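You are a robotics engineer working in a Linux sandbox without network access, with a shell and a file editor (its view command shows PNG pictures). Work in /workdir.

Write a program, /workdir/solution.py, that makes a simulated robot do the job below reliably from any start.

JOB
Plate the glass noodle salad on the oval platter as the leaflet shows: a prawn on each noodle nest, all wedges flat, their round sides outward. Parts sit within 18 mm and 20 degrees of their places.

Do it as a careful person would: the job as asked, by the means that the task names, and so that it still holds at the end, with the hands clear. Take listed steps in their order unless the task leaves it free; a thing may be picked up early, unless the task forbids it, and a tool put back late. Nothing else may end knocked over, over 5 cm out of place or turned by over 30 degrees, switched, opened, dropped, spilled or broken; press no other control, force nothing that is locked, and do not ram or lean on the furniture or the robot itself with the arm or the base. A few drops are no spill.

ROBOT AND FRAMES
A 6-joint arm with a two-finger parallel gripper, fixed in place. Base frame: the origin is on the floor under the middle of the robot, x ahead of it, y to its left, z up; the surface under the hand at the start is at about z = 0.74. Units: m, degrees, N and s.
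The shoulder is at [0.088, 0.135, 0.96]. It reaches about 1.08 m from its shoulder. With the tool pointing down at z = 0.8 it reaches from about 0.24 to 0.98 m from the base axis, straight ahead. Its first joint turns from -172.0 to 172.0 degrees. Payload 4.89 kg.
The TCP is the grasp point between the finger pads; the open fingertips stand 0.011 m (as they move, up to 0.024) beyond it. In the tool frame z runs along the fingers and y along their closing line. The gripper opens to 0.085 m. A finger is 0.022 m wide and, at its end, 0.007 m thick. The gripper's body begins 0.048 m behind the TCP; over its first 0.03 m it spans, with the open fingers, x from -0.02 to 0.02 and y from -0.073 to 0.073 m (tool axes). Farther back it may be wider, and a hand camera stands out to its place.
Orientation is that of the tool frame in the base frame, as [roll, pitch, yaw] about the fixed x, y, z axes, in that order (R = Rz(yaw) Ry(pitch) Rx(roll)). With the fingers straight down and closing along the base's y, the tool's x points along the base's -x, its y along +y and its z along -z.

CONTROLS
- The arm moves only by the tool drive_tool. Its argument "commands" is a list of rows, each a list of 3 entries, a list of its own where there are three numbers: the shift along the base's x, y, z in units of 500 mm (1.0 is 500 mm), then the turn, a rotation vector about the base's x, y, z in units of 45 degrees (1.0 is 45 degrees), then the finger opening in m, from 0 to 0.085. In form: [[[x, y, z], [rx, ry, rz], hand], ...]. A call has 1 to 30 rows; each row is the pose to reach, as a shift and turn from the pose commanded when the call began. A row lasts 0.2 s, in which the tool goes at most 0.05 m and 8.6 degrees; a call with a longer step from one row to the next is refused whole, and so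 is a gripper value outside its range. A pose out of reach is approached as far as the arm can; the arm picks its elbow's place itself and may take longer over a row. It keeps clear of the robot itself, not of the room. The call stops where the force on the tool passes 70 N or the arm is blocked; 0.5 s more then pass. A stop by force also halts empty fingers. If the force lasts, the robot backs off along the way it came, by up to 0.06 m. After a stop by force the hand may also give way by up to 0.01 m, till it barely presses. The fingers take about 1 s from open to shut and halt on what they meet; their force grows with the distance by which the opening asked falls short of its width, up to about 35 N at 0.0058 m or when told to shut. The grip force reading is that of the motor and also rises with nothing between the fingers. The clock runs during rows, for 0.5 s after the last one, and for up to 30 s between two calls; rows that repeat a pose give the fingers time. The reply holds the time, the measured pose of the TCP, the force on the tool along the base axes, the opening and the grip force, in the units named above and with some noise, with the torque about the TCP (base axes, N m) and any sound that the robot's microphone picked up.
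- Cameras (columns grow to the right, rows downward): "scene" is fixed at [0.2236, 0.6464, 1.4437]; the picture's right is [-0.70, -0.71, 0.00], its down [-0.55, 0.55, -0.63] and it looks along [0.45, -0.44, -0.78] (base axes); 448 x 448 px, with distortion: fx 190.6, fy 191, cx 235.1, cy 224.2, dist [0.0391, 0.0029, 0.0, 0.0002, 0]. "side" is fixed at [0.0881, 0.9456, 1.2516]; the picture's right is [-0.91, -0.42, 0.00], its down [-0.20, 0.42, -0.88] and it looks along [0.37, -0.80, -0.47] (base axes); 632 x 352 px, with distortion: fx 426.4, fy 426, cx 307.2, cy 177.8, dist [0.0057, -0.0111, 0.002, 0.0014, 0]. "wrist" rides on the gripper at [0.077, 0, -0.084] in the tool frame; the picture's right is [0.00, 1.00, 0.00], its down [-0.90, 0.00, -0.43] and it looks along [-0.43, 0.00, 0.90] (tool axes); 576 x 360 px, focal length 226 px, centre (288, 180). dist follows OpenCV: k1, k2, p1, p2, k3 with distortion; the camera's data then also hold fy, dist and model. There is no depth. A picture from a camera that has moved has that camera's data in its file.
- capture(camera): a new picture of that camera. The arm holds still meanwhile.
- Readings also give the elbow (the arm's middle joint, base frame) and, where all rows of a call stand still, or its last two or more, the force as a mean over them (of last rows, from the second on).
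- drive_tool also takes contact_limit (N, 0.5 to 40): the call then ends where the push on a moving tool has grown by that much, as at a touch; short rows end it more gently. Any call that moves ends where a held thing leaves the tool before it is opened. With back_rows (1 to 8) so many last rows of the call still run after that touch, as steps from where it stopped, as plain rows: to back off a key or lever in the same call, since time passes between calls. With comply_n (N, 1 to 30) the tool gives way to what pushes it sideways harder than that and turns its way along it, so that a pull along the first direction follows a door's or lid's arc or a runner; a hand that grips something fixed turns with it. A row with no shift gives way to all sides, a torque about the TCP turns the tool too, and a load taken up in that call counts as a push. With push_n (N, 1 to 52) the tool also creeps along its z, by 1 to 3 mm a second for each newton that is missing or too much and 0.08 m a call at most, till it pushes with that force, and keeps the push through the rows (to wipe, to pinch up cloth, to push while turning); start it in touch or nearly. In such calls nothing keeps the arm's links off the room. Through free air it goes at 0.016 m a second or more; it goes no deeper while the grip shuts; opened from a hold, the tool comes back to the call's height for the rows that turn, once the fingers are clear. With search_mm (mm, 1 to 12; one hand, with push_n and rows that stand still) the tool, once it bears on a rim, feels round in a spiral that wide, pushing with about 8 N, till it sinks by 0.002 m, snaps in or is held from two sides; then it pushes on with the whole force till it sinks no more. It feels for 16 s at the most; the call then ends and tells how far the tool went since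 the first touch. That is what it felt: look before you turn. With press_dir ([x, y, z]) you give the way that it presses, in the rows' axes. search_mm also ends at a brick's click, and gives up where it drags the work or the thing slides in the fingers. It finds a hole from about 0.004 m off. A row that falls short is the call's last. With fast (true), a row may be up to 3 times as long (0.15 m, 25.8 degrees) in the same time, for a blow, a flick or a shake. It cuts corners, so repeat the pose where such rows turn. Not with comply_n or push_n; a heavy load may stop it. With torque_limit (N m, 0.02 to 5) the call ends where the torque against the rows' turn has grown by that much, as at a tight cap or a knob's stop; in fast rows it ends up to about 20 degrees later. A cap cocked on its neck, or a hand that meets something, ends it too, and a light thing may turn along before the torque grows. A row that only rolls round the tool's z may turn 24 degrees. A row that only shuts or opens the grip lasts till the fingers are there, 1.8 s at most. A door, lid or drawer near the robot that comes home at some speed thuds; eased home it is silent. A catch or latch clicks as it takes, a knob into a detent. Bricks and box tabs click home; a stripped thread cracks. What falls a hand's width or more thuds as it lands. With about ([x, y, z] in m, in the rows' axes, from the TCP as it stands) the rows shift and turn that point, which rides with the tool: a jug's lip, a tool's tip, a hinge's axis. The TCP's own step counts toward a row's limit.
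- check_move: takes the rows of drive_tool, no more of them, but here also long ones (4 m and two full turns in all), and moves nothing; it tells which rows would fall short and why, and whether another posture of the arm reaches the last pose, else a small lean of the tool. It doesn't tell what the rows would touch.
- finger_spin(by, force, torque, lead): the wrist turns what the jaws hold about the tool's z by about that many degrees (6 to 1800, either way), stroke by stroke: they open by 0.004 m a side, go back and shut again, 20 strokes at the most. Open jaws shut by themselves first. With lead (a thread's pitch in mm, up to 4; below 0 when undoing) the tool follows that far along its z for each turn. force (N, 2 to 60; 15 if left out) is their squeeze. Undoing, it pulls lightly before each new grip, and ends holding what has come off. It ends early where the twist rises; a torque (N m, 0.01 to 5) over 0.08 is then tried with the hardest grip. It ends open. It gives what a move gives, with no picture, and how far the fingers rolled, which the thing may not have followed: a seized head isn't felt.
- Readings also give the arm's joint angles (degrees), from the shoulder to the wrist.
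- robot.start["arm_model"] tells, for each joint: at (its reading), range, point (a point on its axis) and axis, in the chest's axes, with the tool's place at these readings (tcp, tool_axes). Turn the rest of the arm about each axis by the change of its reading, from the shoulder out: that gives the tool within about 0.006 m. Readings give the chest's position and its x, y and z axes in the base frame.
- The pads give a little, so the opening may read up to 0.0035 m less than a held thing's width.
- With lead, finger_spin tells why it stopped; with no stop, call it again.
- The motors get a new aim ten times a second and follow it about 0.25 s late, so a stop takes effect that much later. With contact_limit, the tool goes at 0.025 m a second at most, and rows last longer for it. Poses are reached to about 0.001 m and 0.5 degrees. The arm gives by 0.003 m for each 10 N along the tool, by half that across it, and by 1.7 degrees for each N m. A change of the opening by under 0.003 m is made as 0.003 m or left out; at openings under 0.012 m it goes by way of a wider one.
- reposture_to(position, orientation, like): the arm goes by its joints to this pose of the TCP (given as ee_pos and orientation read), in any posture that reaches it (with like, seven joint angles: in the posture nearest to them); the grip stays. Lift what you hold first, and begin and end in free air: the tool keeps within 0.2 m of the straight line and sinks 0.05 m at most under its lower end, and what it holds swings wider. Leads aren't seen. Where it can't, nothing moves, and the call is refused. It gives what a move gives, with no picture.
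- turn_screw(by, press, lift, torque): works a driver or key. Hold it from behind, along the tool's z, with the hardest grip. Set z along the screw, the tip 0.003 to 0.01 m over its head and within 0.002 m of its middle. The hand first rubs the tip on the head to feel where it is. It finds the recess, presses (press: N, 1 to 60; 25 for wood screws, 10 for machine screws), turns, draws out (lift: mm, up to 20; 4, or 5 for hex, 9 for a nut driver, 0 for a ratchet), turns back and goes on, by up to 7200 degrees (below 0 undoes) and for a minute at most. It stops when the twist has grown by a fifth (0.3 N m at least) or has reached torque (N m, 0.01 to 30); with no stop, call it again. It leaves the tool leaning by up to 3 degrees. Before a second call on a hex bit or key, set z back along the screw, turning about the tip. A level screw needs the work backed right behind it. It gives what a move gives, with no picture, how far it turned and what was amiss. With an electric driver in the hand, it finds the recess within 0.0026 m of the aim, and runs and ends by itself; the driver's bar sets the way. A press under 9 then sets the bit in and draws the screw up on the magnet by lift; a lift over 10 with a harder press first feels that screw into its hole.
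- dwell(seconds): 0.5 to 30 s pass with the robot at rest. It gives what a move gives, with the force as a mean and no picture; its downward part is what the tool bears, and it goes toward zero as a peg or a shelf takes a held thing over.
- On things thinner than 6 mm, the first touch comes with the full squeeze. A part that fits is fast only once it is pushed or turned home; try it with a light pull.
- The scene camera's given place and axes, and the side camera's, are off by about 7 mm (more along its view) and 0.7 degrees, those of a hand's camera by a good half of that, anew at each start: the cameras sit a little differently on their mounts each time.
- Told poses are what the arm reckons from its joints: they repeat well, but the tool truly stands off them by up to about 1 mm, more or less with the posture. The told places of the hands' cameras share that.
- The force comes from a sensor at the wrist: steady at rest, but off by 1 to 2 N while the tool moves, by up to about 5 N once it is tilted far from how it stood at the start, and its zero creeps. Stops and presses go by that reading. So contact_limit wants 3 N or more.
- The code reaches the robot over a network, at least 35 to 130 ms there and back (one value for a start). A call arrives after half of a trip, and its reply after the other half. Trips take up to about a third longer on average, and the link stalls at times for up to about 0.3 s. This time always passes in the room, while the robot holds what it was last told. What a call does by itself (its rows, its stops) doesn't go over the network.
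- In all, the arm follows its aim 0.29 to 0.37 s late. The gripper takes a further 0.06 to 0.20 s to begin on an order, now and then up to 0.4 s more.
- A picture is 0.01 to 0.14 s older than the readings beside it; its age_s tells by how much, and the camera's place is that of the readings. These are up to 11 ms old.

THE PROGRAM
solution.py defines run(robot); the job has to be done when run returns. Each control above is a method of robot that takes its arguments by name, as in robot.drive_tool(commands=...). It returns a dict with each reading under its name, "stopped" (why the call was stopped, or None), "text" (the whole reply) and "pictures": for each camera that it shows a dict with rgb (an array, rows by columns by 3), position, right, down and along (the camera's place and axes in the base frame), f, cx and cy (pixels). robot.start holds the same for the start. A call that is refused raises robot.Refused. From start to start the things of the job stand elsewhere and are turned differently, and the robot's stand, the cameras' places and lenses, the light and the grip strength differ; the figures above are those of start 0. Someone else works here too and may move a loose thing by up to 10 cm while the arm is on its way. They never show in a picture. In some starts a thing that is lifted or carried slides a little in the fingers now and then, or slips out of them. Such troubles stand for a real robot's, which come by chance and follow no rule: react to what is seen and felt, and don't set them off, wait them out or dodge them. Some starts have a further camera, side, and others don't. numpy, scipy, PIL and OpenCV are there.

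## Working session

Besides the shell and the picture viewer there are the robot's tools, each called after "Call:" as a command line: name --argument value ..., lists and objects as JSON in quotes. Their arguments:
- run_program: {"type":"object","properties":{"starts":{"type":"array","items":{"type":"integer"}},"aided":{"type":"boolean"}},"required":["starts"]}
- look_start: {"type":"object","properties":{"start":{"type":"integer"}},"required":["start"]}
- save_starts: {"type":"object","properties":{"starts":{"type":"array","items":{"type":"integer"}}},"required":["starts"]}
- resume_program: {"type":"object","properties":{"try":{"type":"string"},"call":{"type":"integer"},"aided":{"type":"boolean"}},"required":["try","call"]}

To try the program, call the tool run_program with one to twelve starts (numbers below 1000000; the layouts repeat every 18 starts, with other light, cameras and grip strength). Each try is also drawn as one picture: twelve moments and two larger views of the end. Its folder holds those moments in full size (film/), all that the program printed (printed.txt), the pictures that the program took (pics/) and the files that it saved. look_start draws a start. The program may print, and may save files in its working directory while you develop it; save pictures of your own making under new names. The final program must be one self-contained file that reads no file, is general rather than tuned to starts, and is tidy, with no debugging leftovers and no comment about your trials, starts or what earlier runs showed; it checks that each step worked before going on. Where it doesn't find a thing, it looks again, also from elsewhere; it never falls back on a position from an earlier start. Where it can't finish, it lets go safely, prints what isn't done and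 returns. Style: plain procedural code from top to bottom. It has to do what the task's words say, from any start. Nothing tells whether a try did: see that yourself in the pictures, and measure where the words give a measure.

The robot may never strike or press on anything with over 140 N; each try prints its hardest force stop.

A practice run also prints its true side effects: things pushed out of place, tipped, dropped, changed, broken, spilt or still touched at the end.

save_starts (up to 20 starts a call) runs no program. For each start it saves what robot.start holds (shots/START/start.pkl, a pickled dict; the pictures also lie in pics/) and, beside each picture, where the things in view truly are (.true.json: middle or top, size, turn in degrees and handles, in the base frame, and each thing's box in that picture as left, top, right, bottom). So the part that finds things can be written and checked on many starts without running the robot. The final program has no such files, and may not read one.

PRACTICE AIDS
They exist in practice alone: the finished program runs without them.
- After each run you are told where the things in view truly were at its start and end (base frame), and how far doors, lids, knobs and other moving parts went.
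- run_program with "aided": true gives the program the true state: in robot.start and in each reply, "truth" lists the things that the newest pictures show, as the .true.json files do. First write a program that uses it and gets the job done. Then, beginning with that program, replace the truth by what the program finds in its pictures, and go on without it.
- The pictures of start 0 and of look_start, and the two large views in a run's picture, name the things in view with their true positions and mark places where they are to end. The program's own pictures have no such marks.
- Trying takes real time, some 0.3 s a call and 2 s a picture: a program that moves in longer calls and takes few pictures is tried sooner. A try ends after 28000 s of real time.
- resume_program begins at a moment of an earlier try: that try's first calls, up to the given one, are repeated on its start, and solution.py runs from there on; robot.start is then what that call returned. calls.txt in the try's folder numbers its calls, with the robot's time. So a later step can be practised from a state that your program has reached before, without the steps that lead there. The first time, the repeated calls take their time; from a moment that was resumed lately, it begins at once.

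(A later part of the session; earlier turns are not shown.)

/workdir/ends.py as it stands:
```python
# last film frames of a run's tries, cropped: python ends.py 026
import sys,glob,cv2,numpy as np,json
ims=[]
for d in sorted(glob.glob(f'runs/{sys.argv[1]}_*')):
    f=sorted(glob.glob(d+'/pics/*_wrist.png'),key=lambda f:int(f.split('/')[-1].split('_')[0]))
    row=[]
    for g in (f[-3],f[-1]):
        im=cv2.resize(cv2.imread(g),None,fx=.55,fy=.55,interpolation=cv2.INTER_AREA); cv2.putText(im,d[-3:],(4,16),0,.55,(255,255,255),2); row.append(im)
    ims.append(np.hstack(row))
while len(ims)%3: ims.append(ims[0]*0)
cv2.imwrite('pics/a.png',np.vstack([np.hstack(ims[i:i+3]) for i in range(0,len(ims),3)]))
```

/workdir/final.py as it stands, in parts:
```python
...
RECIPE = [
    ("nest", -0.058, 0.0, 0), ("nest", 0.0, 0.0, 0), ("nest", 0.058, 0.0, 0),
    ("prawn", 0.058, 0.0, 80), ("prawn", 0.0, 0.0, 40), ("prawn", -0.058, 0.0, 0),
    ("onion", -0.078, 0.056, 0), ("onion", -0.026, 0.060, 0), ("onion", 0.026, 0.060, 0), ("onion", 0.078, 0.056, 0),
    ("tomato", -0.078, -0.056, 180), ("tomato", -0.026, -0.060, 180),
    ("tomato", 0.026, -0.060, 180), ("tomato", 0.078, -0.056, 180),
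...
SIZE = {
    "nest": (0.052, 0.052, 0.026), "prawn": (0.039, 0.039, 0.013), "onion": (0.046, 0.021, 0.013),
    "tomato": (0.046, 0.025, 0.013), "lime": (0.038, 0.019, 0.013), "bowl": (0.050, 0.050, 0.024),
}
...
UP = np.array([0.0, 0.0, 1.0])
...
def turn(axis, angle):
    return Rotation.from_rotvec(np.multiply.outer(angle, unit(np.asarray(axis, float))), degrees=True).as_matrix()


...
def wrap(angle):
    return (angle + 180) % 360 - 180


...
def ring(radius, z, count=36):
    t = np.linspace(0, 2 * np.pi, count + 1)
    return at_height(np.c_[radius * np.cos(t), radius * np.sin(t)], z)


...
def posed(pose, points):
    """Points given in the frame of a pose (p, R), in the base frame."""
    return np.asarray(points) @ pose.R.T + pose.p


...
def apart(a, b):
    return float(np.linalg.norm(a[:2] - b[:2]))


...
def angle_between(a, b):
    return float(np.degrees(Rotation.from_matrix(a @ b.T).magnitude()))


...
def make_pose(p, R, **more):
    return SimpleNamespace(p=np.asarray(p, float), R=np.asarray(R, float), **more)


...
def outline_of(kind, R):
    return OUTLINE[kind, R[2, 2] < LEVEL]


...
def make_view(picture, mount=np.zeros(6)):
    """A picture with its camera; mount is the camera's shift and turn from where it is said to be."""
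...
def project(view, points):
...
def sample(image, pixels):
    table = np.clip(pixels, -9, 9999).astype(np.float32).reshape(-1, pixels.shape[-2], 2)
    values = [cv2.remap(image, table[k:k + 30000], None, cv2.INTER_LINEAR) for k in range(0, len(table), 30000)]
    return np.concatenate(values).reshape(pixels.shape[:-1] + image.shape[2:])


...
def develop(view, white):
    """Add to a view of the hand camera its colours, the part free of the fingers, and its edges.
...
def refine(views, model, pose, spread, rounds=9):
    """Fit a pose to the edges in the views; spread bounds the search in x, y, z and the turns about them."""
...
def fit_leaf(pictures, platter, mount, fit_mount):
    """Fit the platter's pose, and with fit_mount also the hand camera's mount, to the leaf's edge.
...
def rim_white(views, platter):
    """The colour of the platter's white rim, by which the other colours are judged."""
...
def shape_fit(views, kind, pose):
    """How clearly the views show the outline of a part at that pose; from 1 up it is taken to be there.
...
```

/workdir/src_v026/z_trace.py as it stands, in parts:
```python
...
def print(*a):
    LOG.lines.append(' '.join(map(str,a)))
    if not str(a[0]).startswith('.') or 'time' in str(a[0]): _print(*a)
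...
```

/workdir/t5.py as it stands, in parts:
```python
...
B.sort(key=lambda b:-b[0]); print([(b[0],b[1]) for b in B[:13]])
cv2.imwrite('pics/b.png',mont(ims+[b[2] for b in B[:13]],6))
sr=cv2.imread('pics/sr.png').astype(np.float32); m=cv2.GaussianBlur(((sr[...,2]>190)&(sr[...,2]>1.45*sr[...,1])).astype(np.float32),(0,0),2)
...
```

Call:
run_program --starts '[246,247,248,249,250,251,252,253,254,255,256,257]'

```text
start 246: the program ran to its end; ended at 952 s after 783 calls; force stops 0; side effects: none; picture: runs/036_start246/film.png
truly, at the start (base frame, m): oval platter middle [0.354, 0.449, 0.751], turned -42.0 degrees; glass noodle nest middle [0.705, 0.121, 0.753], turned 2.0 degrees; prawn middle [0.747, 0.274, 0.747], turned -46.0 degrees; glass noodle nest middle [0.509, 0.255, 0.763], turned -62.0 degrees; prawn middle [0.562, 0.194, 0.757], turned -45.0 degrees; glass noodle nest middle [0.787, 0.189, 0.753], turned -25.0 degrees; prawn middle [0.502, 0.523, 0.747], turned 132.0 degrees; tomato wedge middle [0.063, 0.475, 0.755], turned -15.0 degrees; onion wedge middle [0.002, 0.639, 0.756], turned 111.0 degrees; tomato wedge middle [0.121, 0.588, 0.756], turned -62.0 degrees; onion wedge middle [0.058, 0.652, 0.756], turned -45.0 degrees; tomato wedge middle [0.147, 0.633, 0.756], turned -55.0 degrees; onion wedge middle [0.125, 0.684, 0.756], turned 52.0 degrees; tomato wedge middle [0.366, 0.841, 0.746], turned -58.0 degrees; onion wedge middle [-0.001, 0.518, 0.746], turned 134.0 degrees; lime wedge middle [0.636, 0.163, 0.756], turned -62.0 degrees
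truly, at the end (base frame, m): oval platter middle [0.354, 0.449, 0.751], turned -42.0 degrees; glass noodle nest middle [0.354, 0.45, 0.759], turned -40.0 degrees; prawn middle [0.31, 0.492, 0.779], turned -44.0 degrees; glass noodle nest middle [0.311, 0.489, 0.759], turned -58.0 degrees; prawn middle [0.353, 0.451, 0.779], turned -4.0 degrees; glass noodle nest middle [0.398, 0.411, 0.759], turned -37.0 degrees; prawn middle [0.396, 0.411, 0.779], turned 38.0 degrees; tomato wedge middle [0.294, 0.423, 0.752], turned 137.0 degrees; onion wedge middle [0.448, 0.44, 0.752], turned -42.0 degrees; tomato wedge middle [0.257, 0.461, 0.752], turned 138.0 degrees; onion wedge middle [0.375, 0.512, 0.752], turned -42.0 degrees; tomato wedge middle [0.331, 0.388, 0.752], turned 138.0 degrees; onion wedge middle [0.333, 0.544, 0.752], turned -43.0 degrees; tomato wedge middle [0.372, 0.357, 0.752], turned 137.0 degrees; onion wedge middle [0.412, 0.477, 0.752], turned -42.0 degrees; lime wedge middle [0.455, 0.386, 0.752], turned -132.0 degrees

start 247: the program ran to its end; ended at 1011 s after 848 calls; force stops 0; side effects: none; picture: runs/036_start247/film.png
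truly, at the start (base frame, m): oval platter middle [0.509, 0.117, 0.751], turned -89.0 degrees; glass noodle nest middle [0.546, -0.245, 0.763], turned 53.0 degrees; prawn middle [0.265, -0.008, 0.747], turned 149.0 degrees; glass noodle nest middle [0.457, -0.125, 0.763], turned -32.0 degrees; prawn middle [0.435, -0.21, 0.757], turned -90.0 degrees; glass noodle nest middle [0.606, -0.351, 0.753], turned -43.0 degrees; prawn middle [0.504, -0.359, 0.747], turned -58.0 degrees; tomato wedge middle [0.32, 0.285, 0.746], turned -63.0 degrees; onion wedge middle [0.298, 0.507, 0.756], turned 86.0 degrees; tomato wedge middle [0.395, 0.394, 0.756], turned -99.0 degrees; onion wedge middle [0.402, 0.47, 0.756], turned -90.0 degrees; tomato wedge middle [0.478, 0.38, 0.756], turned -73.0 degrees; onion wedge middle [0.478, 0.47, 0.756], turned -107.0 degrees; tomato wedge middle [0.329, 0.167, 0.746], turned -41.0 degrees; onion wedge middle [0.259, 0.385, 0.746], turned 0.0 degrees; lime wedge middle [0.465, -0.285, 0.756], turned -107.0 degrees
truly, at the end (base frame, m): oval platter middle [0.509, 0.117, 0.751], turned -89.0 degrees; glass noodle nest middle [0.51, 0.117, 0.759], turned 8.0 degrees; prawn middle [0.51, 0.06, 0.779], turned -9.0 degrees; glass noodle nest middle [0.508, 0.175, 0.759], turned -29.0 degrees; prawn middle [0.509, 0.117, 0.779], turned -50.0 degrees; glass noodle nest middle [0.511, 0.058, 0.759], turned -43.0 degrees; prawn middle [0.508, 0.175, 0.779], turned -89.0 degrees; tomato wedge middle [0.448, 0.143, 0.752], turned 91.0 degrees; onion wedge middle [0.567, 0.04, 0.752], turned -89.0 degrees; tomato wedge middle [0.454, 0.04, 0.752], turned 91.0 degrees; onion wedge middle [0.568, 0.145, 0.752], turned -89.0 degrees; tomato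 wedge middle [0.449, 0.092, 0.752], turned 91.0 degrees; onion wedge middle [0.563, 0.197, 0.752], turned -89.0 degrees; tomato wedge middle [0.451, 0.196, 0.752], turned 91.0 degrees; onion wedge middle [0.569, 0.093, 0.752], turned -89.0 degrees; lime wedge middle [0.532, 0.0, 0.752], turned -179.0 degrees
The bowl did not come up.

start 248: the program ran to its end; ended at 905 s after 788 calls; force stops 0; side effects: none; picture: runs/036_start248/film.png
truly, at the start (base frame, m): oval platter middle [0.494, 0.439, 0.751], turned 135.0 degrees; glass noodle nest middle [0.524, 0.148, 0.759], turned -21.0 degrees; prawn middle [0.381, 0.269, 0.747], turned -7.0 degrees; glass noodle nest middle [0.638, 0.261, 0.763], turned -109.0 degrees; prawn middle [0.709, 0.201, 0.757], turned -45.0 degrees; glass noodle nest middle [0.882, 0.278, 0.759], turned -97.0 degrees; prawn middle [0.823, 0.091, 0.747], turned -50.0 degrees; tomato wedge middle [0.122, 0.743, 0.746], turned -167.0 degrees; onion wedge middle [0.121, 0.582, 0.756], turned 120.0 degrees; tomato wedge middle [0.241, 0.603, 0.756], turned 64.0 degrees; onion wedge middle [0.206, 0.65, 0.756], turned -49.0 degrees; tomato wedge middle [0.304, 0.648, 0.756], turned -62.0 degrees; onion wedge middle [0.263, 0.699, 0.756], turned -66.0 degrees; tomato wedge middle [0.19, 0.822, 0.746], turned 29.0 degrees; onion wedge middle [0.538, 0.668, 0.746], turned 46.0 degrees; lime wedge middle [0.784, 0.17, 0.756], turned -62.0 degrees
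truly, at the end (base frame, m): oval platter middle [0.494, 0.439, 0.751], turned 135.0 degrees; glass noodle nest middle [0.494, 0.439, 0.759], turned 24.0 degrees; prawn middle [0.535, 0.399, 0.779], turned 34.0 degrees; glass noodle nest middle [0.452, 0.479, 0.759], turned -110.0 degrees; prawn middle [0.493, 0.439, 0.779], turned -7.0 degrees; glass noodle nest middle [0.535, 0.4, 0.759], turned -84.0 degrees; prawn middle [0.453, 0.48, 0.779], turned -47.0 degrees; tomato wedge middle [0.47, 0.377, 0.752], turned 135.0 degrees; onion wedge middle [0.589, 0.423, 0.752], turned -45.0 degrees; tomato wedge middle [0.432, 0.415, 0.752], turned 135.0 degrees; onion wedge middle [0.555, 0.462, 0.752], turned -45.0 degrees; tomato wedge middle [0.4, 0.455, 0.752], turned 135.0 degrees; onion wedge middle [0.517, 0.5, 0.752], turned -45.0 degrees; tomato wedge middle [0.509, 0.344, 0.752], turned 135.0 degrees; onion wedge middle [0.479, 0.533, 0.752], turned -45.0 degrees; lime wedge middle [0.563, 0.34, 0.752], turned -135.0 degrees

start 249: the program ran to its end; ended at 1031 s after 842 calls; force stops 0; side effects: none; picture: runs/036_start249/film.png
truly, at the start (base frame, m): oval platter middle [0.593, 0.071, 0.751], turned 5.0 degrees; glass noodle nest middle [0.418, -0.125, 0.759], turned 167.0 degrees; prawn middle [0.516, -0.279, 0.757], turned 157.0 degrees; glass noodle nest middle [0.59, -0.13, 0.763], turned -107.0 degrees; prawn middle [0.57, -0.204, 0.757], turned 56.0 degrees; glass noodle nest middle [0.755, -0.332, 0.759], turned 178.0 degrees; prawn middle [0.42, -0.207, 0.752], turned 164.0 degrees; tomato wedge middle [0.508, 0.264, 0.746], turned -37.0 degrees; onion wedge middle [0.47, 0.507, 0.756], turned 23.0 degrees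; tomato wedge middle [0.552, 0.38, 0.756], turned -107.0 degrees; onion wedge middle [0.552, 0.47, 0.756], turned -90.0 degrees; tomato wedge middle [0.628, 0.38, 0.756], turned -73.0 degrees; onion wedge middle [0.628, 0.47, 0.756], turned -107.0 degrees; tomato wedge middle [0.678, 0.237, 0.746], turned 124.0 degrees; onion wedge middle [0.77, 0.563, 0.746], turned 70.0 degrees; lime wedge middle [0.615, -0.285, 0.756], turned -107.0 degrees
truly, at the end (base frame, m): oval platter middle [0.593, 0.071, 0.751], turned 5.0 degrees; glass noodle nest middle [0.593, 0.071, 0.759], turned 173.0 degrees; prawn middle [0.651, 0.076, 0.779], turned -175.0 degrees; glass noodle nest middle [0.651, 0.076, 0.759], turned -101.0 degrees; prawn middle [0.535, 0.067, 0.779], turned -97.0 degrees; glass noodle nest middle [0.533, 0.066, 0.759], turned -174.0 degrees; prawn middle [0.593, 0.073, 0.779], turned -136.0 degrees; tomato wedge middle [0.614, 0.133, 0.752], turned 5.0 degrees; onion wedge middle [0.571, 0.009, 0.752], turned -175.0 degrees; tomato wedge middle [0.562, 0.13, 0.752], turned 5.0 degrees; onion wedge middle [0.625, 0.016, 0.752], turned -176.0 degrees; tomato wedge middle [0.511, 0.121, 0.752], turned 5.0 degrees; onion wedge middle [0.674, 0.023, 0.752], turned -175.0 degrees; tomato wedge middle [0.665, 0.134, 0.752], turned 5.0 degrees; onion wedge middle [0.52, 0.009, 0.752], turned -176.0 degrees; lime wedge middle [0.477, 0.04, 0.752], turned 94.0 degrees
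The nest did not come up.

start 250: the program ran to its end; ended at 939 s after 768 calls; force stops 0; side effects: none; picture: runs/036_start250/film.png
truly, at the start (base frame, m): oval platter middle [0.431, 0.137, 0.751], turned 149.0 degrees; glass noodle nest middle [0.291, -0.331, 0.76], turned -16.0 degrees; prawn middle [0.396, -0.337, 0.751], turned 101.0 degrees; glass noodle nest middle [0.44, -0.13, 0.763], turned -107.0 degrees; prawn middle [0.461, -0.195, 0.757], turned 178.0 degrees; glass noodle nest middle [0.569, -0.364, 0.753], turned 111.0 degrees; prawn middle [0.477, -0.377, 0.747], turned 120.0 degrees; tomato wedge middle [0.509, 0.594, 0.746], turned 144.0 degrees; onion wedge middle [0.299, 0.453, 0.756], turned -30.0 degrees; tomato wedge middle [0.402, 0.38, 0.756], turned -107.0 degrees; onion wedge middle [0.402, 0.47, 0.756], turned -90.0 degrees; tomato wedge middle [0.478, 0.38, 0.756], turned -73.0 degrees; onion wedge middle [0.453, 0.468, 0.756], turned -59.0 degrees; tomato wedge middle [0.403, 0.557, 0.746], turned -8.0 degrees; onion wedge middle [0.562, 0.375, 0.756], turned 79.0 degrees; lime wedge middle [0.454, -0.269, 0.756], turned 25.0 degrees
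truly, at the end (base frame, m): oval platter middle [0.431, 0.137, 0.751], turned 149.0 degrees; glass noodle nest middle [0.431, 0.136, 0.759], turned -18.0 degrees; prawn middle [0.432, 0.137, 0.779], turned 10.0 degrees; glass noodle nest middle [0.382, 0.166, 0.759], turned -107.0 degrees; prawn middle [0.483, 0.108, 0.779], turned 50.0 degrees; glass noodle nest middle [0.483, 0.107, 0.759], turned 110.0 degrees; prawn middle [0.384, 0.165, 0.779], turned -30.0 degrees; tomato wedge middle [0.469, 0.05, 0.752], turned 149.0 degrees; onion wedge middle [0.526, 0.145, 0.752], turned -31.0 degrees; tomato wedge middle [0.337, 0.129, 0.752], turned 149.0 degrees; onion wedge middle [0.484, 0.175, 0.752], turned -31.0 degrees; tomato wedge middle [0.38, 0.098, 0.752], turned 149.0 degrees; onion wedge middle [0.439, 0.202, 0.752], turned -31.0 degrees; tomato wedge middle [0.426, 0.071, 0.752], turned 149.0 degrees; onion wedge middle [0.394, 0.224, 0.752], turned -31.0 degrees; lime wedge middle [0.545, 0.096, 0.752], turned -121.0 degrees

start 251: the program ran to its end; ended at 1129 s after 886 calls; force stops 0; side effects: none; picture: runs/036_start251/film.png
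truly, at the start (base frame, m): oval platter middle [0.366, 0.478, 0.751], turned -145.0 degrees; glass noodle nest middle [0.403, 0.192, 0.763], turned 155.0 degrees; prawn middle [0.467, 0.082, 0.747], turned 142.0 degrees; glass noodle nest middle [0.51, 0.267, 0.763], turned -56.0 degrees; prawn middle [0.581, 0.216, 0.757], turned -46.0 degrees; glass noodle nest middle [0.778, 0.259, 0.76], turned -147.0 degrees; prawn middle [0.747, 0.146, 0.747], turned -108.0 degrees; tomato wedge middle [0.249, 0.612, 0.751], turned 152.0 degrees; onion wedge middle [0.012, 0.606, 0.756], turned -15.0 degrees; tomato wedge middle [0.157, 0.624, 0.756], turned -62.0 degrees; onion wedge middle [0.093, 0.687, 0.756], turned -45.0 degrees; tomato wedge middle [0.211, 0.677, 0.756], turned -28.0 degrees; onion wedge middle [0.14, 0.702, 0.756], turned 137.0 degrees; tomato wedge middle [0.272, 0.878, 0.746], turned -76.0 degrees; onion wedge middle [0.179, 0.856, 0.754], turned -106.0 degrees; lime wedge middle [0.659, 0.197, 0.756], turned -95.0 degrees
truly, at the end (base frame, m): oval platter middle [0.366, 0.478, 0.751], turned -145.0 degrees; glass noodle nest middle [0.366, 0.478, 0.759], turned 159.0 degrees; prawn middle [0.366, 0.476, 0.779], turned 76.0 degrees; glass noodle nest middle [0.32, 0.445, 0.759], turned -51.0 degrees; prawn middle [0.412, 0.512, 0.779], turned 115.0 degrees; glass noodle nest middle [0.413, 0.511, 0.759], turned -143.0 degrees; prawn middle [0.317, 0.444, 0.779], turned 36.0 degrees; tomato wedge middle [0.335, 0.387, 0.752], turned -144.0 degrees; onion wedge middle [0.352, 0.541, 0.752], turned 35.0 degrees; tomato wedge middle [0.38, 0.414, 0.752], turned -144.0 degrees; onion wedge middle [0.309, 0.512, 0.752], turned 35.0 degrees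; tomato wedge middle [0.421, 0.443, 0.752], turned -145.0 degrees; onion wedge middle [0.269, 0.478, 0.752], turned 36.0 degrees; tomato wedge middle [0.462, 0.477, 0.752], turned -144.0 degrees; onion wedge middle [0.396, 0.568, 0.752], turned 35.0 degrees; lime wedge middle [0.449, 0.565, 0.752], turned -54.0 degrees

start 252: the program ran to its end; ended at 1182 s after 1117 calls; force stops 0; side effects: none; picture: runs/036_start252/film.png
truly, at the start (base frame, m): oval platter middle [0.522, 0.136, 0.751], turned -90.0 degrees; glass noodle nest middle [0.342, 0.039, 0.753], turned 121.0 degrees; prawn middle [0.631, -0.082, 0.757], turned 17.0 degrees; glass noodle nest middle [0.459, -0.114, 0.763], turned 34.0 degrees; prawn middle [0.534, -0.199, 0.757], turned -6.0 degrees; glass noodle nest middle [0.687, -0.32, 0.753], turned -42.0 degrees; prawn middle [0.323, -0.123, 0.752], turned 87.0 degrees; tomato wedge middle [0.338, 0.253, 0.746], turned -136.0 degrees; onion wedge middle [0.381, 0.513, 0.756], turned -24.0 degrees; tomato wedge middle [0.472, 0.383, 0.756], turned 117.0 degrees; onion wedge middle [0.452, 0.47, 0.756], turned -90.0 degrees; tomato wedge middle [0.528, 0.38, 0.756], turned -73.0 degrees; onion wedge middle [0.531, 0.445, 0.756], turned -34.0 degrees; tomato wedge middle [0.341, 0.16, 0.746], turned 120.0 degrees; onion wedge middle [0.317, 0.492, 0.746], turned 104.0 degrees; lime wedge middle [0.528, -0.282, 0.756], turned -103.0 degrees
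truly, at the end (base frame, m): oval platter middle [0.582, 0.154, 0.751], turned -90.0 degrees; glass noodle nest middle [0.581, 0.212, 0.759], turned 122.0 degrees; prawn middle [0.582, 0.099, 0.779], turned -11.0 degrees; glass noodle nest middle [0.582, 0.155, 0.759], turned 49.0 degrees; prawn middle [0.582, 0.154, 0.779], turned -50.0 degrees; glass noodle nest middle [0.583, 0.098, 0.759], turned -11.0 degrees; prawn middle [0.58, 0.213, 0.779], turned -90.0 degrees; tomato wedge middle [0.521, 0.129, 0.752], turned 90.0 degrees; onion wedge middle [0.641, 0.129, 0.752], turned -90.0 degrees; tomato wedge middle [0.525, 0.075, 0.752], turned 90.0 degrees; onion wedge middle [0.641, 0.18, 0.752], turned -90.0 degrees; tomato wedge middle [0.525, 0.232, 0.752], turned 90.0 degrees; onion wedge middle [0.636, 0.233, 0.752], turned -90.0 degrees; tomato wedge middle [0.522, 0.179, 0.752], turned 90.0 degrees; onion wedge middle [0.637, 0.077, 0.752], turned -90.0 degrees; lime wedge middle [0.559, 0.036, 0.752], turned -180.0 degrees
The nest did not come up.
The nest did not come up.
The nest did not come up.
The nest did not get to its place.

start 253: the program ran to its end; ended at 940 s after 784 calls; force stops 0; side effects: none; picture: runs/036_start253/film.png
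truly, at the start (base frame, m): oval platter middle [0.36, 0.506, 0.751], turned -43.0 degrees; glass noodle nest middle [0.554, 0.39, 0.763], turned -47.0 degrees; prawn middle [0.294, 0.239, 0.747], turned 81.0 degrees; glass noodle nest middle [0.486, 0.305, 0.763], turned -148.0 degrees; prawn middle [0.511, 0.232, 0.757], turned -125.0 degrees; glass noodle nest middle [0.594, 0.079, 0.753], turned -139.0 degrees; prawn middle [0.734, 0.191, 0.747], turned 23.0 degrees; tomato wedge middle [0.148, 0.43, 0.746], turned -45.0 degrees; onion wedge middle [-0.007, 0.652, 0.756], turned -32.0 degrees; tomato wedge middle [0.092, 0.624, 0.756], turned -62.0 degrees; onion wedge middle [0.074, 0.675, 0.756], turned 45.0 degrees; tomato wedge middle [0.146, 0.678, 0.756], turned -28.0 degrees; onion wedge middle [0.078, 0.731, 0.756], turned -145.0 degrees; tomato wedge middle [-0.086, 0.754, 0.746], turned -60.0 degrees; onion wedge middle [0.049, 0.848, 0.746], turned 49.0 degrees; lime wedge middle [0.601, 0.198, 0.756], turned -62.0 degrees
truly, at the end (base frame, m): oval platter middle [0.36, 0.506, 0.751], turned -43.0 degrees; glass noodle nest middle [0.318, 0.547, 0.759], turned -44.0 degrees; prawn middle [0.401, 0.467, 0.779], turned 35.0 degrees; glass noodle nest middle [0.36, 0.508, 0.759], turned -116.0 degrees; prawn middle [0.361, 0.508, 0.779], turned -4.0 degrees; glass noodle nest middle [0.402, 0.468, 0.759], turned -138.0 degrees; prawn middle [0.319, 0.55, 0.779], turned -45.0 degrees; tomato wedge middle [0.264, 0.521, 0.752], turned 136.0 degrees; onion wedge middle [0.42, 0.533, 0.752], turned -44.0 degrees; tomato wedge middle [0.337, 0.446, 0.752], turned 137.0 degrees; onion wedge middle [0.341, 0.602, 0.752], turned -44.0 degrees;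 tomato wedge middle [0.3, 0.482, 0.752], turned 137.0 degrees; onion wedge middle [0.383, 0.568, 0.752], turned -43.0 degrees; tomato wedge middle [0.377, 0.414, 0.752], turned 136.0 degrees; onion wedge middle [0.454, 0.495, 0.752], turned -44.0 degrees; lime wedge middle [0.43, 0.409, 0.752], turned -133.0 degrees

start 254: the program ran to its end; ended at 968 s after 787 calls; force stops 0; side effects: none; picture: runs/036_start254/film.png
truly, at the start (base frame, m): oval platter middle [0.515, 0.084, 0.751], turned -86.0 degrees; glass noodle nest middle [0.338, -0.145, 0.763], turned -146.0 degrees; prawn middle [0.574, -0.176, 0.757], turned 122.0 degrees; glass noodle nest middle [0.456, -0.196, 0.763], turned -64.0 degrees; prawn middle [0.524, -0.272, 0.757], turned 116.0 degrees; glass noodle nest middle [0.691, -0.312, 0.753], turned -162.0 degrees; prawn middle [0.657, -0.144, 0.752], turned 90.0 degrees; tomato wedge middle [0.332, 0.064, 0.746], turned 145.0 degrees; onion wedge middle [0.39, 0.461, 0.756], turned 35.0 degrees; tomato wedge middle [0.452, 0.33, 0.756], turned -107.0 degrees; onion wedge middle [0.441, 0.39, 0.756], turned 29.0 degrees; tomato wedge middle [0.537, 0.357, 0.756], turned 43.0 degrees; onion wedge middle [0.528, 0.42, 0.756], turned -107.0 degrees; tomato wedge middle [0.758, 0.439, 0.746], turned 116.0 degrees; onion wedge middle [0.6, 0.462, 0.756], turned -173.0 degrees; lime wedge middle [0.481, -0.345, 0.756], turned 113.0 degrees
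truly, at the end (base frame, m): oval platter middle [0.515, 0.084, 0.751], turned -86.0 degrees; glass noodle nest middle [0.511, 0.143, 0.759], turned -144.0 degrees; prawn middle [0.521, 0.027, 0.779], turned -6.0 degrees; glass noodle nest middle [0.516, 0.084, 0.759], turned -60.0 degrees; prawn middle [0.513, 0.144, 0.779], turned -86.0 degrees; glass noodle nest middle [0.52, 0.026, 0.759], turned -157.0 degrees; prawn middle [0.515, 0.086, 0.779], turned -40.0 degrees; tomato wedge middle [0.455, 0.158, 0.752], turned 94.0 degrees; onion wedge middle [0.577, 0.012, 0.752], turned -86.0 degrees; tomato wedge middle [0.455, 0.106, 0.752], turned 94.0 degrees; onion wedge middle [0.567, 0.167, 0.752], turned -86.0 degrees; tomato wedge middle [0.458, 0.054, 0.752], turned 94.0 degrees; onion wedge middle [0.574, 0.114, 0.752], turned -86.0 degrees; tomato wedge middle [0.465, 0.002, 0.752], turned 94.0 degrees; onion wedge middle [0.577, 0.063, 0.752], turned -86.0 degrees; lime wedge middle [0.546, -0.033, 0.752], turned -176.0 degrees
The nest did not come up.

start 255: the program ran to its end; ended at 918 s after 758 calls; force stops 0; side effects: none; picture: runs/036_start255/film.png
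truly, at the start (base frame, m): oval platter middle [0.46, 0.026, 0.751], turned -16.0 degrees; glass noodle nest middle [0.39, -0.18, 0.763], turned -90.0 degrees; prawn middle [0.353, -0.27, 0.757], turned 124.0 degrees; glass noodle nest middle [0.507, -0.195, 0.763], turned 69.0 degrees; prawn middle [0.485, -0.26, 0.757], turned -90.0 degrees; glass noodle nest middle [0.613, -0.202, 0.763], turned -138.0 degrees; prawn middle [0.387, -0.415, 0.747], turned -130.0 degrees; tomato wedge middle [0.597, 0.248, 0.746], turned -163.0 degrees; onion wedge middle [0.349, 0.442, 0.756], turned -55.0 degrees; tomato wedge middle [0.452, 0.33, 0.756], turned -107.0 degrees; onion wedge middle [0.468, 0.388, 0.756], turned -169.0 degrees; tomato wedge middle [0.528, 0.33, 0.756], turned -73.0 degrees; onion wedge middle [0.534, 0.403, 0.756], turned 14.0 degrees; tomato wedge middle [0.604, 0.442, 0.756], turned 109.0 degrees; onion wedge middle [0.434, 0.235, 0.746], turned 75.0 degrees; lime wedge middle [0.473, -0.329, 0.756], turned -119.0 degrees
truly, at the end (base frame, m): oval platter middle [0.46, 0.026, 0.751], turned -16.0 degrees; glass noodle nest middle [0.406, 0.043, 0.759], turned -91.0 degrees; prawn middle [0.459, 0.026, 0.779], turned 24.0 degrees; glass noodle nest middle [0.46, 0.026, 0.759], turned 67.0 degrees; prawn middle [0.515, 0.012, 0.779], turned 63.0 degrees; glass noodle nest middle [0.517, 0.011, 0.759], turned -140.0 degrees; prawn middle [0.406, 0.043, 0.779], turned -19.0 degrees; tomato wedge middle [0.371, -0.005, 0.752], turned 164.0 degrees; onion wedge middle [0.552, 0.059, 0.752], turned -16.0 degrees; tomato wedge middle [0.418, -0.024, 0.752], turned 164.0 degrees; onion wedge middle [0.452, 0.091, 0.752], turned -16.0 degrees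; tomato wedge middle [0.468, -0.037, 0.752], turned 164.0 degrees; onion wedge middle [0.502, 0.077, 0.752], turned -16.0 degrees; tomato wedge middle [0.52, -0.049, 0.752], turned 164.0 degrees; onion wedge middle [0.4, 0.102, 0.752], turned -16.0 degrees; lime wedge middle [0.579, 0.015, 0.752], turned -106.0 degrees

start 256: the program ran to its end; ended at 904 s after 780 calls; force stops 0; side effects: none; picture: runs/036_start256/film.png
truly, at the start (base frame, m): oval platter middle [0.413, 0.453, 0.751], turned -42.0 degrees; glass noodle nest middle [0.341, 0.256, 0.753], turned 8.0 degrees; prawn middle [0.499, 0.076, 0.747], turned 98.0 degrees; glass noodle nest middle [0.601, 0.288, 0.763], turned -35.0 degrees; prawn middle [0.633, 0.194, 0.757], turned -45.0 degrees; glass noodle nest middle [0.805, 0.267, 0.76], turned -143.0 degrees; prawn middle [0.645, 0.023, 0.747], turned -77.0 degrees; tomato wedge middle [0.278, 0.322, 0.746], turned -170.0 degrees; onion wedge middle [0.052, 0.618, 0.756], turned 35.0 degrees; tomato wedge middle [0.192, 0.588, 0.756], turned -62.0 degrees; onion wedge middle [0.129, 0.652, 0.756], turned -45.0 degrees; tomato wedge middle [0.246, 0.642, 0.756], turned -28.0 degrees; onion wedge middle [0.195, 0.672, 0.756], turned 54.0 degrees; tomato wedge middle [0.468, 0.626, 0.746], turned 116.0 degrees; onion wedge middle [0.418, 0.671, 0.746], turned -8.0 degrees; lime wedge middle [0.707, 0.163, 0.756], turned -62.0 degrees
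truly, at the end (base frame, m): oval platter middle [0.413, 0.453, 0.751], turned -42.0 degrees; glass noodle nest middle [0.371, 0.493, 0.759], turned 12.0 degrees; prawn middle [0.415, 0.453, 0.779], turned -2.0 degrees; glass noodle nest middle [0.413, 0.453, 0.759], turned -77.0 degrees; prawn middle [0.458, 0.416, 0.779], turned 36.0 degrees; glass noodle nest middle [0.459, 0.415, 0.759], turned -139.0 degrees; prawn middle [0.372, 0.495, 0.779], turned -43.0 degrees; tomato wedge middle [0.318, 0.464, 0.752], turned 138.0 degrees; onion wedge middle [0.509, 0.443, 0.752], turned -42.0 degrees; tomato wedge middle [0.354, 0.427, 0.752], turned 138.0 degrees; onion wedge middle [0.473, 0.481, 0.752], turned -42.0 degrees; tomato wedge middle [0.435, 0.36, 0.752], turned 138.0 degrees; onion wedge middle [0.434, 0.516, 0.752], turned -42.0 degrees; tomato wedge middle [0.392, 0.392, 0.752], turned 138.0 degrees; onion wedge middle [0.393, 0.547, 0.752], turned -42.0 degrees; lime wedge middle [0.516, 0.39, 0.752], turned -132.0 degrees

start 257: the program ran to its end; ended at 981 s after 812 calls; force stops 0; side effects: none; picture: runs/036_start257/film.png
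truly, at the start (base frame, m): oval platter middle [0.549, 0.031, 0.751], turned -88.0 degrees; glass noodle nest middle [0.361, -0.235, 0.763], turned -15.0 degrees; prawn middle [0.347, -0.385, 0.757], turned -122.0 degrees; glass noodle nest middle [0.49, -0.23, 0.763], turned -107.0 degrees; prawn middle [0.532, -0.316, 0.757], turned 3.0 degrees; glass noodle nest middle [0.623, -0.212, 0.763], turned 92.0 degrees; prawn middle [0.367, -0.105, 0.747], turned -39.0 degrees; tomato wedge middle [0.377, 0.106, 0.746], turned 92.0 degrees; onion wedge middle [0.359, 0.394, 0.756], turned -42.0 degrees; tomato wedge middle [0.452, 0.28, 0.756], turned -107.0 degrees; onion wedge middle [0.452, 0.37, 0.756], turned -90.0 degrees; tomato wedge middle [0.528, 0.28, 0.756], turned -73.0 degrees; onion wedge middle [0.499, 0.351, 0.756], turned -172.0 degrees; tomato wedge middle [0.601, 0.312, 0.756], turned 10.0 degrees; onion wedge middle [0.629, 0.484, 0.746], turned -157.0 degrees; lime wedge middle [0.515, -0.385, 0.756], turned -107.0 degrees
truly, at the end (base frame, m): oval platter middle [0.549, 0.031, 0.751], turned -88.0 degrees; glass noodle nest middle [0.551, -0.026, 0.759], turned -13.0 degrees; prawn middle [0.549, 0.089, 0.779], turned -88.0 degrees; glass noodle nest middle [0.55, 0.03, 0.759], turned -106.0 degrees; prawn middle [0.548, 0.03, 0.779], turned -49.0 degrees; glass noodle nest middle [0.55, 0.088, 0.759], turned 94.0 degrees; prawn middle [0.552, -0.026, 0.779], turned -8.0 degrees; tomato wedge middle [0.491, 0.107, 0.752], turned 92.0 degrees; onion wedge middle [0.61, 0.007, 0.752], turned -88.0 degrees; tomato wedge middle [0.489, 0.053, 0.752], turned 92.0 degrees; onion wedge middle [0.608, 0.058, 0.752], turned -88.0 degrees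; tomato wedge middle [0.491, 0.001, 0.752], turned 92.0 degrees; onion wedge middle [0.603, 0.11, 0.752], turned -88.0 degrees; tomato wedge middle [0.497, -0.05, 0.752], turned 92.0 degrees; onion wedge middle [0.608, -0.046, 0.752], turned -88.0 degrees; lime wedge middle [0.575, -0.088, 0.752], turned -178.0 degrees
The nest is not where it seemed to be.
```

```bash
cd /workdir && export OMP_NUM_THREADS=1 OPENBLAS_NUM_THREADS=1; cmp solution.py final.py && echo "solution == final"; ls runs/036_start246 runs/036_start246/film; for d in runs/036_*; do echo "$d: $(tr '\n' '|' < $d/printed.txt)"; done
cat > t75.py <<'EOF'
import numpy as np
from final import RECIPE, wrap
# true end poses from the reply of run 036: platter; then kind, x, y, z in mm, turn
D={
246:"354 449 -42;n 354 450 759 -40;p 310 492 779 -44;n 311 489 759 -58;p 353 451 779 -4;n 398 411 759 -37;p 396 411 779 38;t 294 423 752 137;o 448 440 752 -42;t 257 461 752 138;o 375 512 752 -42;t 331 388 752 138;o 333 544 752 -43;t 372 357 752 137;o 412 477 752 -42;l 455 386 752 -132",
247:"509 117 -89;n 510 117 759 8;p 510 60 779 -9;n 508 175 759 -29;p 509 117 779 -50;n 511 58 759 -43;p 508 175 779 -89;t 448 143 752 91;o 567 40 752 -89;t 454 40 752 91;o 568 145 752 -89;t 449 92 752 91;o 563 197 752 -89;t 451 196 752 91;o 569 93 752 -89;l 532 0 752 -179",
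248:"494 439 135;n 494 439 759 24;p 535 399 779 34;n 452 479 759 -110;p 493 439 779 -7;n 535 400 759 -84;p 453 480 779 -47;t 470 377 752 135;o 589 423 752 -45;t 432 415 752 135;o 555 462 752 -45;t 400 455 752 135;o 517 500 752 -45;t 509 344 752 135;o 479 533 752 -45;l 563 340 752 -135",
249:"593 71 5;n 593 71 759 173;p 651 76 779 -175;n 651 76 759 -101;p 535 67 779 -97;n 533 66 759 -174;p 593 73 779 -136;t 614 133 752 5;o 571 9 752 -175;t 562 130 752 5;o 625 16 752 -176;t 511 121 752 5;o 674 23 752 -175;t 665 134 752 5;o 520 9 752 -176;l 477 40 752 94",
250:"431 137 149;n 431 136 759 -18;p 432 137 779 10;n 382 166 759 -107;p 483 108 779 50;n 483 107 759 110;p 384 165 779 -30;t 469 50 752 149;o 526 145 752 -31;t 337 129 752 149;o 484 175 752 -31;t 380 98 752 149;o 439 202 752 -31;t 426 71 752 149;o 394 224 752 -31;l 545 96 752 -121",
251:"366 478 -145;n 366 478 759 159;p 366 476 779 76;n 320 445 759 -51;p 412 512 779 115;n 413 511 759 -143;p 317 444 779 36;t 335 387 752 -144;o 352 541 752 35;t 380 414 752 -144;o 309 512 752 35;t 421 443 752 -145;o 269 478 752 36;t 462 477 752 -144;o 396 568 752 35;l 449 565 752 -54",
252:"582 154 -90;n 581 212 759 122;p 582 99 779 -11;n 582 155 759 49;p 582 154 779 -50;n 583 98 759 -11;p 580 213 779 -90;t 521 129 752 90;o 641 129 752 -90;t 525 75 752 90;o 641 180 752 -90;t 525 232 752 90;o 636 233 752 -90;t 522 179 752 90;o 637 77 752 -90;l 559 36 752 -180",
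253:"360 506 -43;n 318 547 759 -44;p 401 467 779 35;n 360 508 759 -116;p 361 508 779 -4;n 402 468 759 -138;p 319 550 779 -45;t 264 521 752 136;o 420 533 752 -44;t 337 446 752 137;o 341 602 752 -44;t 300 482 752 137;o 383 568 752 -43;t 377 414 752 136;o 454 495 752 -44;l 430 409 752 -133",
254:"515 84 -86;n 511 143 759 -144;p 521 27 779 -6;n 516 84 759 -60;p 513 144 779 -86;n 520 26 759 -157;p 515 86 779 -40;t 455 158 752 94;o 577 12 752 -86;t 455 106 752 94;o 567 167 752 -86;t 458 54 752 94;o 574 114 752 -86;t 465 2 752 94;o 577 63 752 -86;l 546 -33 752 -176",
255:"460 26 -16;n 406 43 759 -91;p 459 26 779 24;n 460 26 759 67;p 515 12 779 63;n 517 11 759 -140;p 406 43 779 -19;t 371 -5 752 164;o 552 59 752 -16;t 418 -24 752 164;o 452 91 752 -16;t 468 -37 752 164;o 502 77 752 -16;t 520 -49 752 164;o 400 102 752 -16;l 579 15 752 -106",
256:"413 453 -42;n 371 493 759 12;p 415 453 779 -2;n 413 453 759 -77;p 458 416 779 36;n 459 415 759 -139;p 372 495 779 -43;t 318 464 752 138;o 509 443 752 -42;t 354 427 752 138;o 473 481 752 -42;t 435 360 752 138;o 434 516 752 -42;t 392 392 752 138;o 393 547 752 -42;l 516 390 752 -132",
257:"549 31 -88;n 551 -26 759 -13;p 549 89 779 -88;n 550 30 759 -106;p 548 30 779 -49;n 550 88 759 94;p 552 -26 779 -8;t 491 107 752 92;o 610 7 752 -88;t 489 53 752 92;o 608 58 752 -88;t 491 1 752 92;o 603 110 752 -88;t 497 -50 752 92;o 608 -46 752 -88;l 575 -88 752 -178"}
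for s,txt in D.items():
    rows=txt.split(';'); px,py,pa=map(float,rows[0].split()); res=[]
    for a in (pa,pa+180):
        c,n=np.cos(np.radians(a)),np.sin(np.radians(a)); used=set(); dm=am=0
        for r in rows[1:]:
            k,*v=r.split(); x,y,z,t=map(float,v); u=np.array([c*(x-px)+n*(y-py),-n*(x-px)+c*(y-py)])
            st=min((q for q in RECIPE if q[0][0]==k),key=lambda q:np.linalg.norm(u-np.array(q[1:3])*1e3)); used.add(st)
            dm=max(dm,np.linalg.norm(u-np.array(st[1:3])*1e3)); am=max(am,0 if k=='n' else abs(wrap(t-a-st[3])))
        res.append((round(dm,1),am,len(used),'half turn' if a!=pa else ''))
    print(s,min(res))
EOF
python3 t75.py
cat > t76.py <<'EOF'
import glob,cv2,numpy as np
ims=[]
for d in sorted(glob.glob('runs/036_*')):
    f=sorted(glob.glob(d+'/film/*')); print(d,f[-2:]) if not ims else None
    im=cv2.imread(d+'/film.png')[600:,640:]; ims.append(im)
f=[sorted(glob.glob(d+'/pics/*_wrist.png'),key=lambda f:int(f.split('/')[-1].split('_')[0])) for d in sorted(glob.glob('runs/036_*'))]
print([len(x) for x in f])
EOF
python3 t76.py; python3 ends.py 036
```

```text
solution == final
runs/036_start246:
calls.txt
film
film.png
pics
printed.txt
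solution.py

runs/036_start246/film:
00_0s.png
01_41s.png
02_62s.png
03_126s.png
04_180s.png
05_229s.png
06_318s.png
07_391s.png
08_540s.png
09_740s.png
10_821s.png
11_952s.png
runs/036_start246: 
runs/036_start247: The bowl did not come up.|
runs/036_start248: 
runs/036_start249: The nest did not come up.|
runs/036_start250: 
runs/036_start251: 
runs/036_start252: The nest did not come up.|The nest did not come up.|The nest did not come up.|The nest did not get to its place.|
runs/036_start253: 
runs/036_start254: The nest did not come up.|
runs/036_start255: 
runs/036_start256: 
runs/036_start257: The nest is not where it seemed to be.|
246 (np.float64(4.3), 2.0, 15, '')
247 (np.float64(2.1), 1.0, 15, '')
248 (np.float64(2.0), 2.0, 15, 'half turn')
249 (np.float64(2.7), 2.0, 15, 'half turn')
250 (np.float64(3.8), 1.0, 15, 'half turn')
251 (np.float64(2.0), 1.0, 15, 'half turn')
252 (np.float64(3.0), 1.0, 15, '')
253 (np.float64(4.7), 2.0, 15, '')
254 (np.float64(3.0), 6.0, 15, '')
255 (np.float64(2.1), 3.0, 15, '')
256 (np.float64(3.8), 2.0, 15, '')
257 (np.float64(3.2), 1.0, 15, '')
runs/036_start246 ['runs/036_start246/film/10_821s.png', 'runs/036_start246/film/11_952s.png']
[123, 126, 124, 126, 117, 127, 158, 120, 124, 119, 121, 129]
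```

View /workdir/pics/a.png

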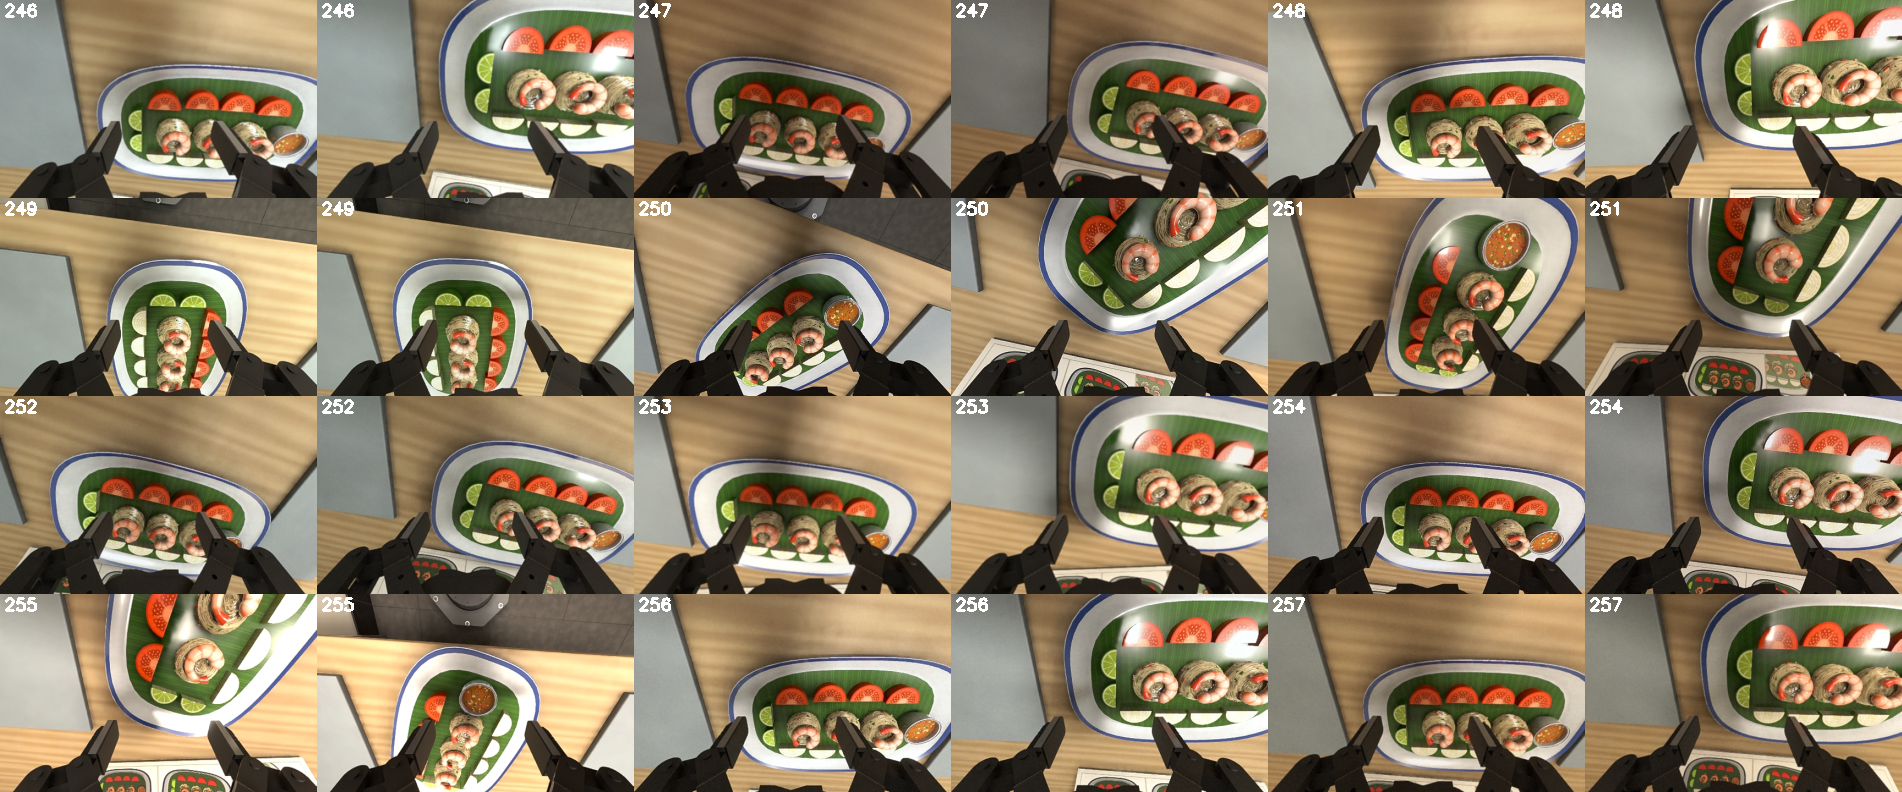

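```bash
cd /workdir && export OMP_NUM_THREADS=1 OPENBLAS_NUM_THREADS=1; cat > t77.py <<'EOF'
from final import *
import glob,json
from PIL import Image
P={246:(354,449,-42),247:(509,117,-89),248:(494,439,-45),249:(593,71,185),250:(431,137,-31),251:(366,478,35),252:(582,154,-90),253:(360,506,-43),254:(515,84,-86),255:(460,26,-16),256:(413,453,-42),257:(549,31,-88)}
tiles=[]
for s,(x,y,a) in P.items():
    fs=sorted(glob.glob(f'runs/036_start{s}/pics/*_wrist.png'),key=lambda f:int(f.split('/')[-1].split('_')[0]))
    def load(f):
        J=json.load(open(f[:-3]+'json')); J['rgb']=np.array(Image.open(f).convert('RGB')); return J
    pics=[load(f) for f in fs[-14:]]
    plat=make_pose([x/1e3,y/1e3,.746],turn(UP,a))
    _,mount,n=fit_leaf([load(f) for f in fs[1:10]] if s!=252 else pics,plat,np.zeros(6),True)
    V=[make_view(p,mount) for p in pics]; V=[develop(v,rim_white(V,plat)) for v in V]
    out=[]; row=[]
    for st in RECIPE[-3:]:
        k=st[0]; pl=make_pose(posed(plat,[st[1],st[2],SIZE[k][2]/2]),plat.R@turn(UP,st[3]))
        ok=[v for v in V[2:] if sample(v.free,project(v,pl.p+ring(.022,0,8))).min()>.99]
        ok=sorted(ok,key=lambda v:apart(v.at,pl.p))[:2]
        f=refine(ok,outline_of(k,pl.R),pl,[.002,.002,0,0,0,3*(k!='bowl')])
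        out.append(f'{k} {apart(f.p,pl.p)*1e3:.1f}mm {angle_between(f.R,pl.R):.0f}deg fit {shape_fit(ok,k,f):.2f}')
        if st!=RECIPE[-2]:
            v=ok[0]; mid=pl.p if k=='bowl' else posed(plat,[.118,0,.0065]); c=project(v,mid[None])[0]
            im=v.picture['rgb'].copy()
            im=cv2.resize(cv2.getRectSubPix(im,(170,170),tuple(map(float,c))),(230,230),interpolation=cv2.INTER_CUBIC); cv2.putText(im,str(s),(4,16),0,.55,(255,255,0),2); row.append(im)
    print(s,out); tiles.append(np.hstack(row))
Image.fromarray(np.vstack([np.hstack(tiles[i:i+4]) for i in range(0,12,4)])).save('pics/b.png')
EOF
python3 t77.py
```

```text
246 ['lime 1.4mm 2deg fit 1.74', 'lime 1.3mm 1deg fit 1.70', 'bowl 2.1mm 0deg fit 1.72']
247 ['lime 1.9mm 1deg fit 1.53', 'lime 0.9mm 2deg fit 1.71', 'bowl 2.0mm 0deg fit 1.86']
248 ['lime 1.3mm 0deg fit 1.82', 'lime 1.0mm 0deg fit 1.76', 'bowl 0.4mm 0deg fit 1.67']
249 ['lime 2.9mm 0deg fit 1.55', 'lime 1.4mm 0deg fit 1.34', 'bowl 1.4mm 0deg fit 1.67']
250 ['lime 1.9mm 1deg fit 1.23', 'lime 1.5mm 0deg fit 1.58', 'bowl 0.7mm 0deg fit 1.36']
251 ['lime 1.4mm 1deg fit 1.71', 'lime 2.9mm 0deg fit 1.67', 'bowl 2.3mm 0deg fit 1.75']
252 ['lime 8.5mm 0deg fit 1.54', 'lime 8.3mm 1deg fit 1.67', 'bowl 7.8mm 0deg fit 1.81']
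253 ['lime 2.3mm 2deg fit 1.68', 'lime 1.8mm 1deg fit 1.74', 'bowl 3.4mm 0deg fit 1.93']
254 ['lime 0.7mm 0deg fit 1.64', 'lime 1.9mm 0deg fit 1.71', 'bowl 1.5mm 0deg fit 1.68']
255 ['lime 1.3mm 1deg fit 1.67', 'lime 1.7mm 0deg fit 1.69', 'bowl 1.0mm 0deg fit 1.64']
256 ['lime 0.8mm 1deg fit 1.72', 'lime 1.8mm 1deg fit 1.73', 'bowl 0.9mm 0deg fit 1.72']
257 ['lime 2.3mm 1deg fit 1.68', 'lime 1.2mm 0deg fit 1.65', 'bowl 2.1mm 0deg fit 1.80']
```

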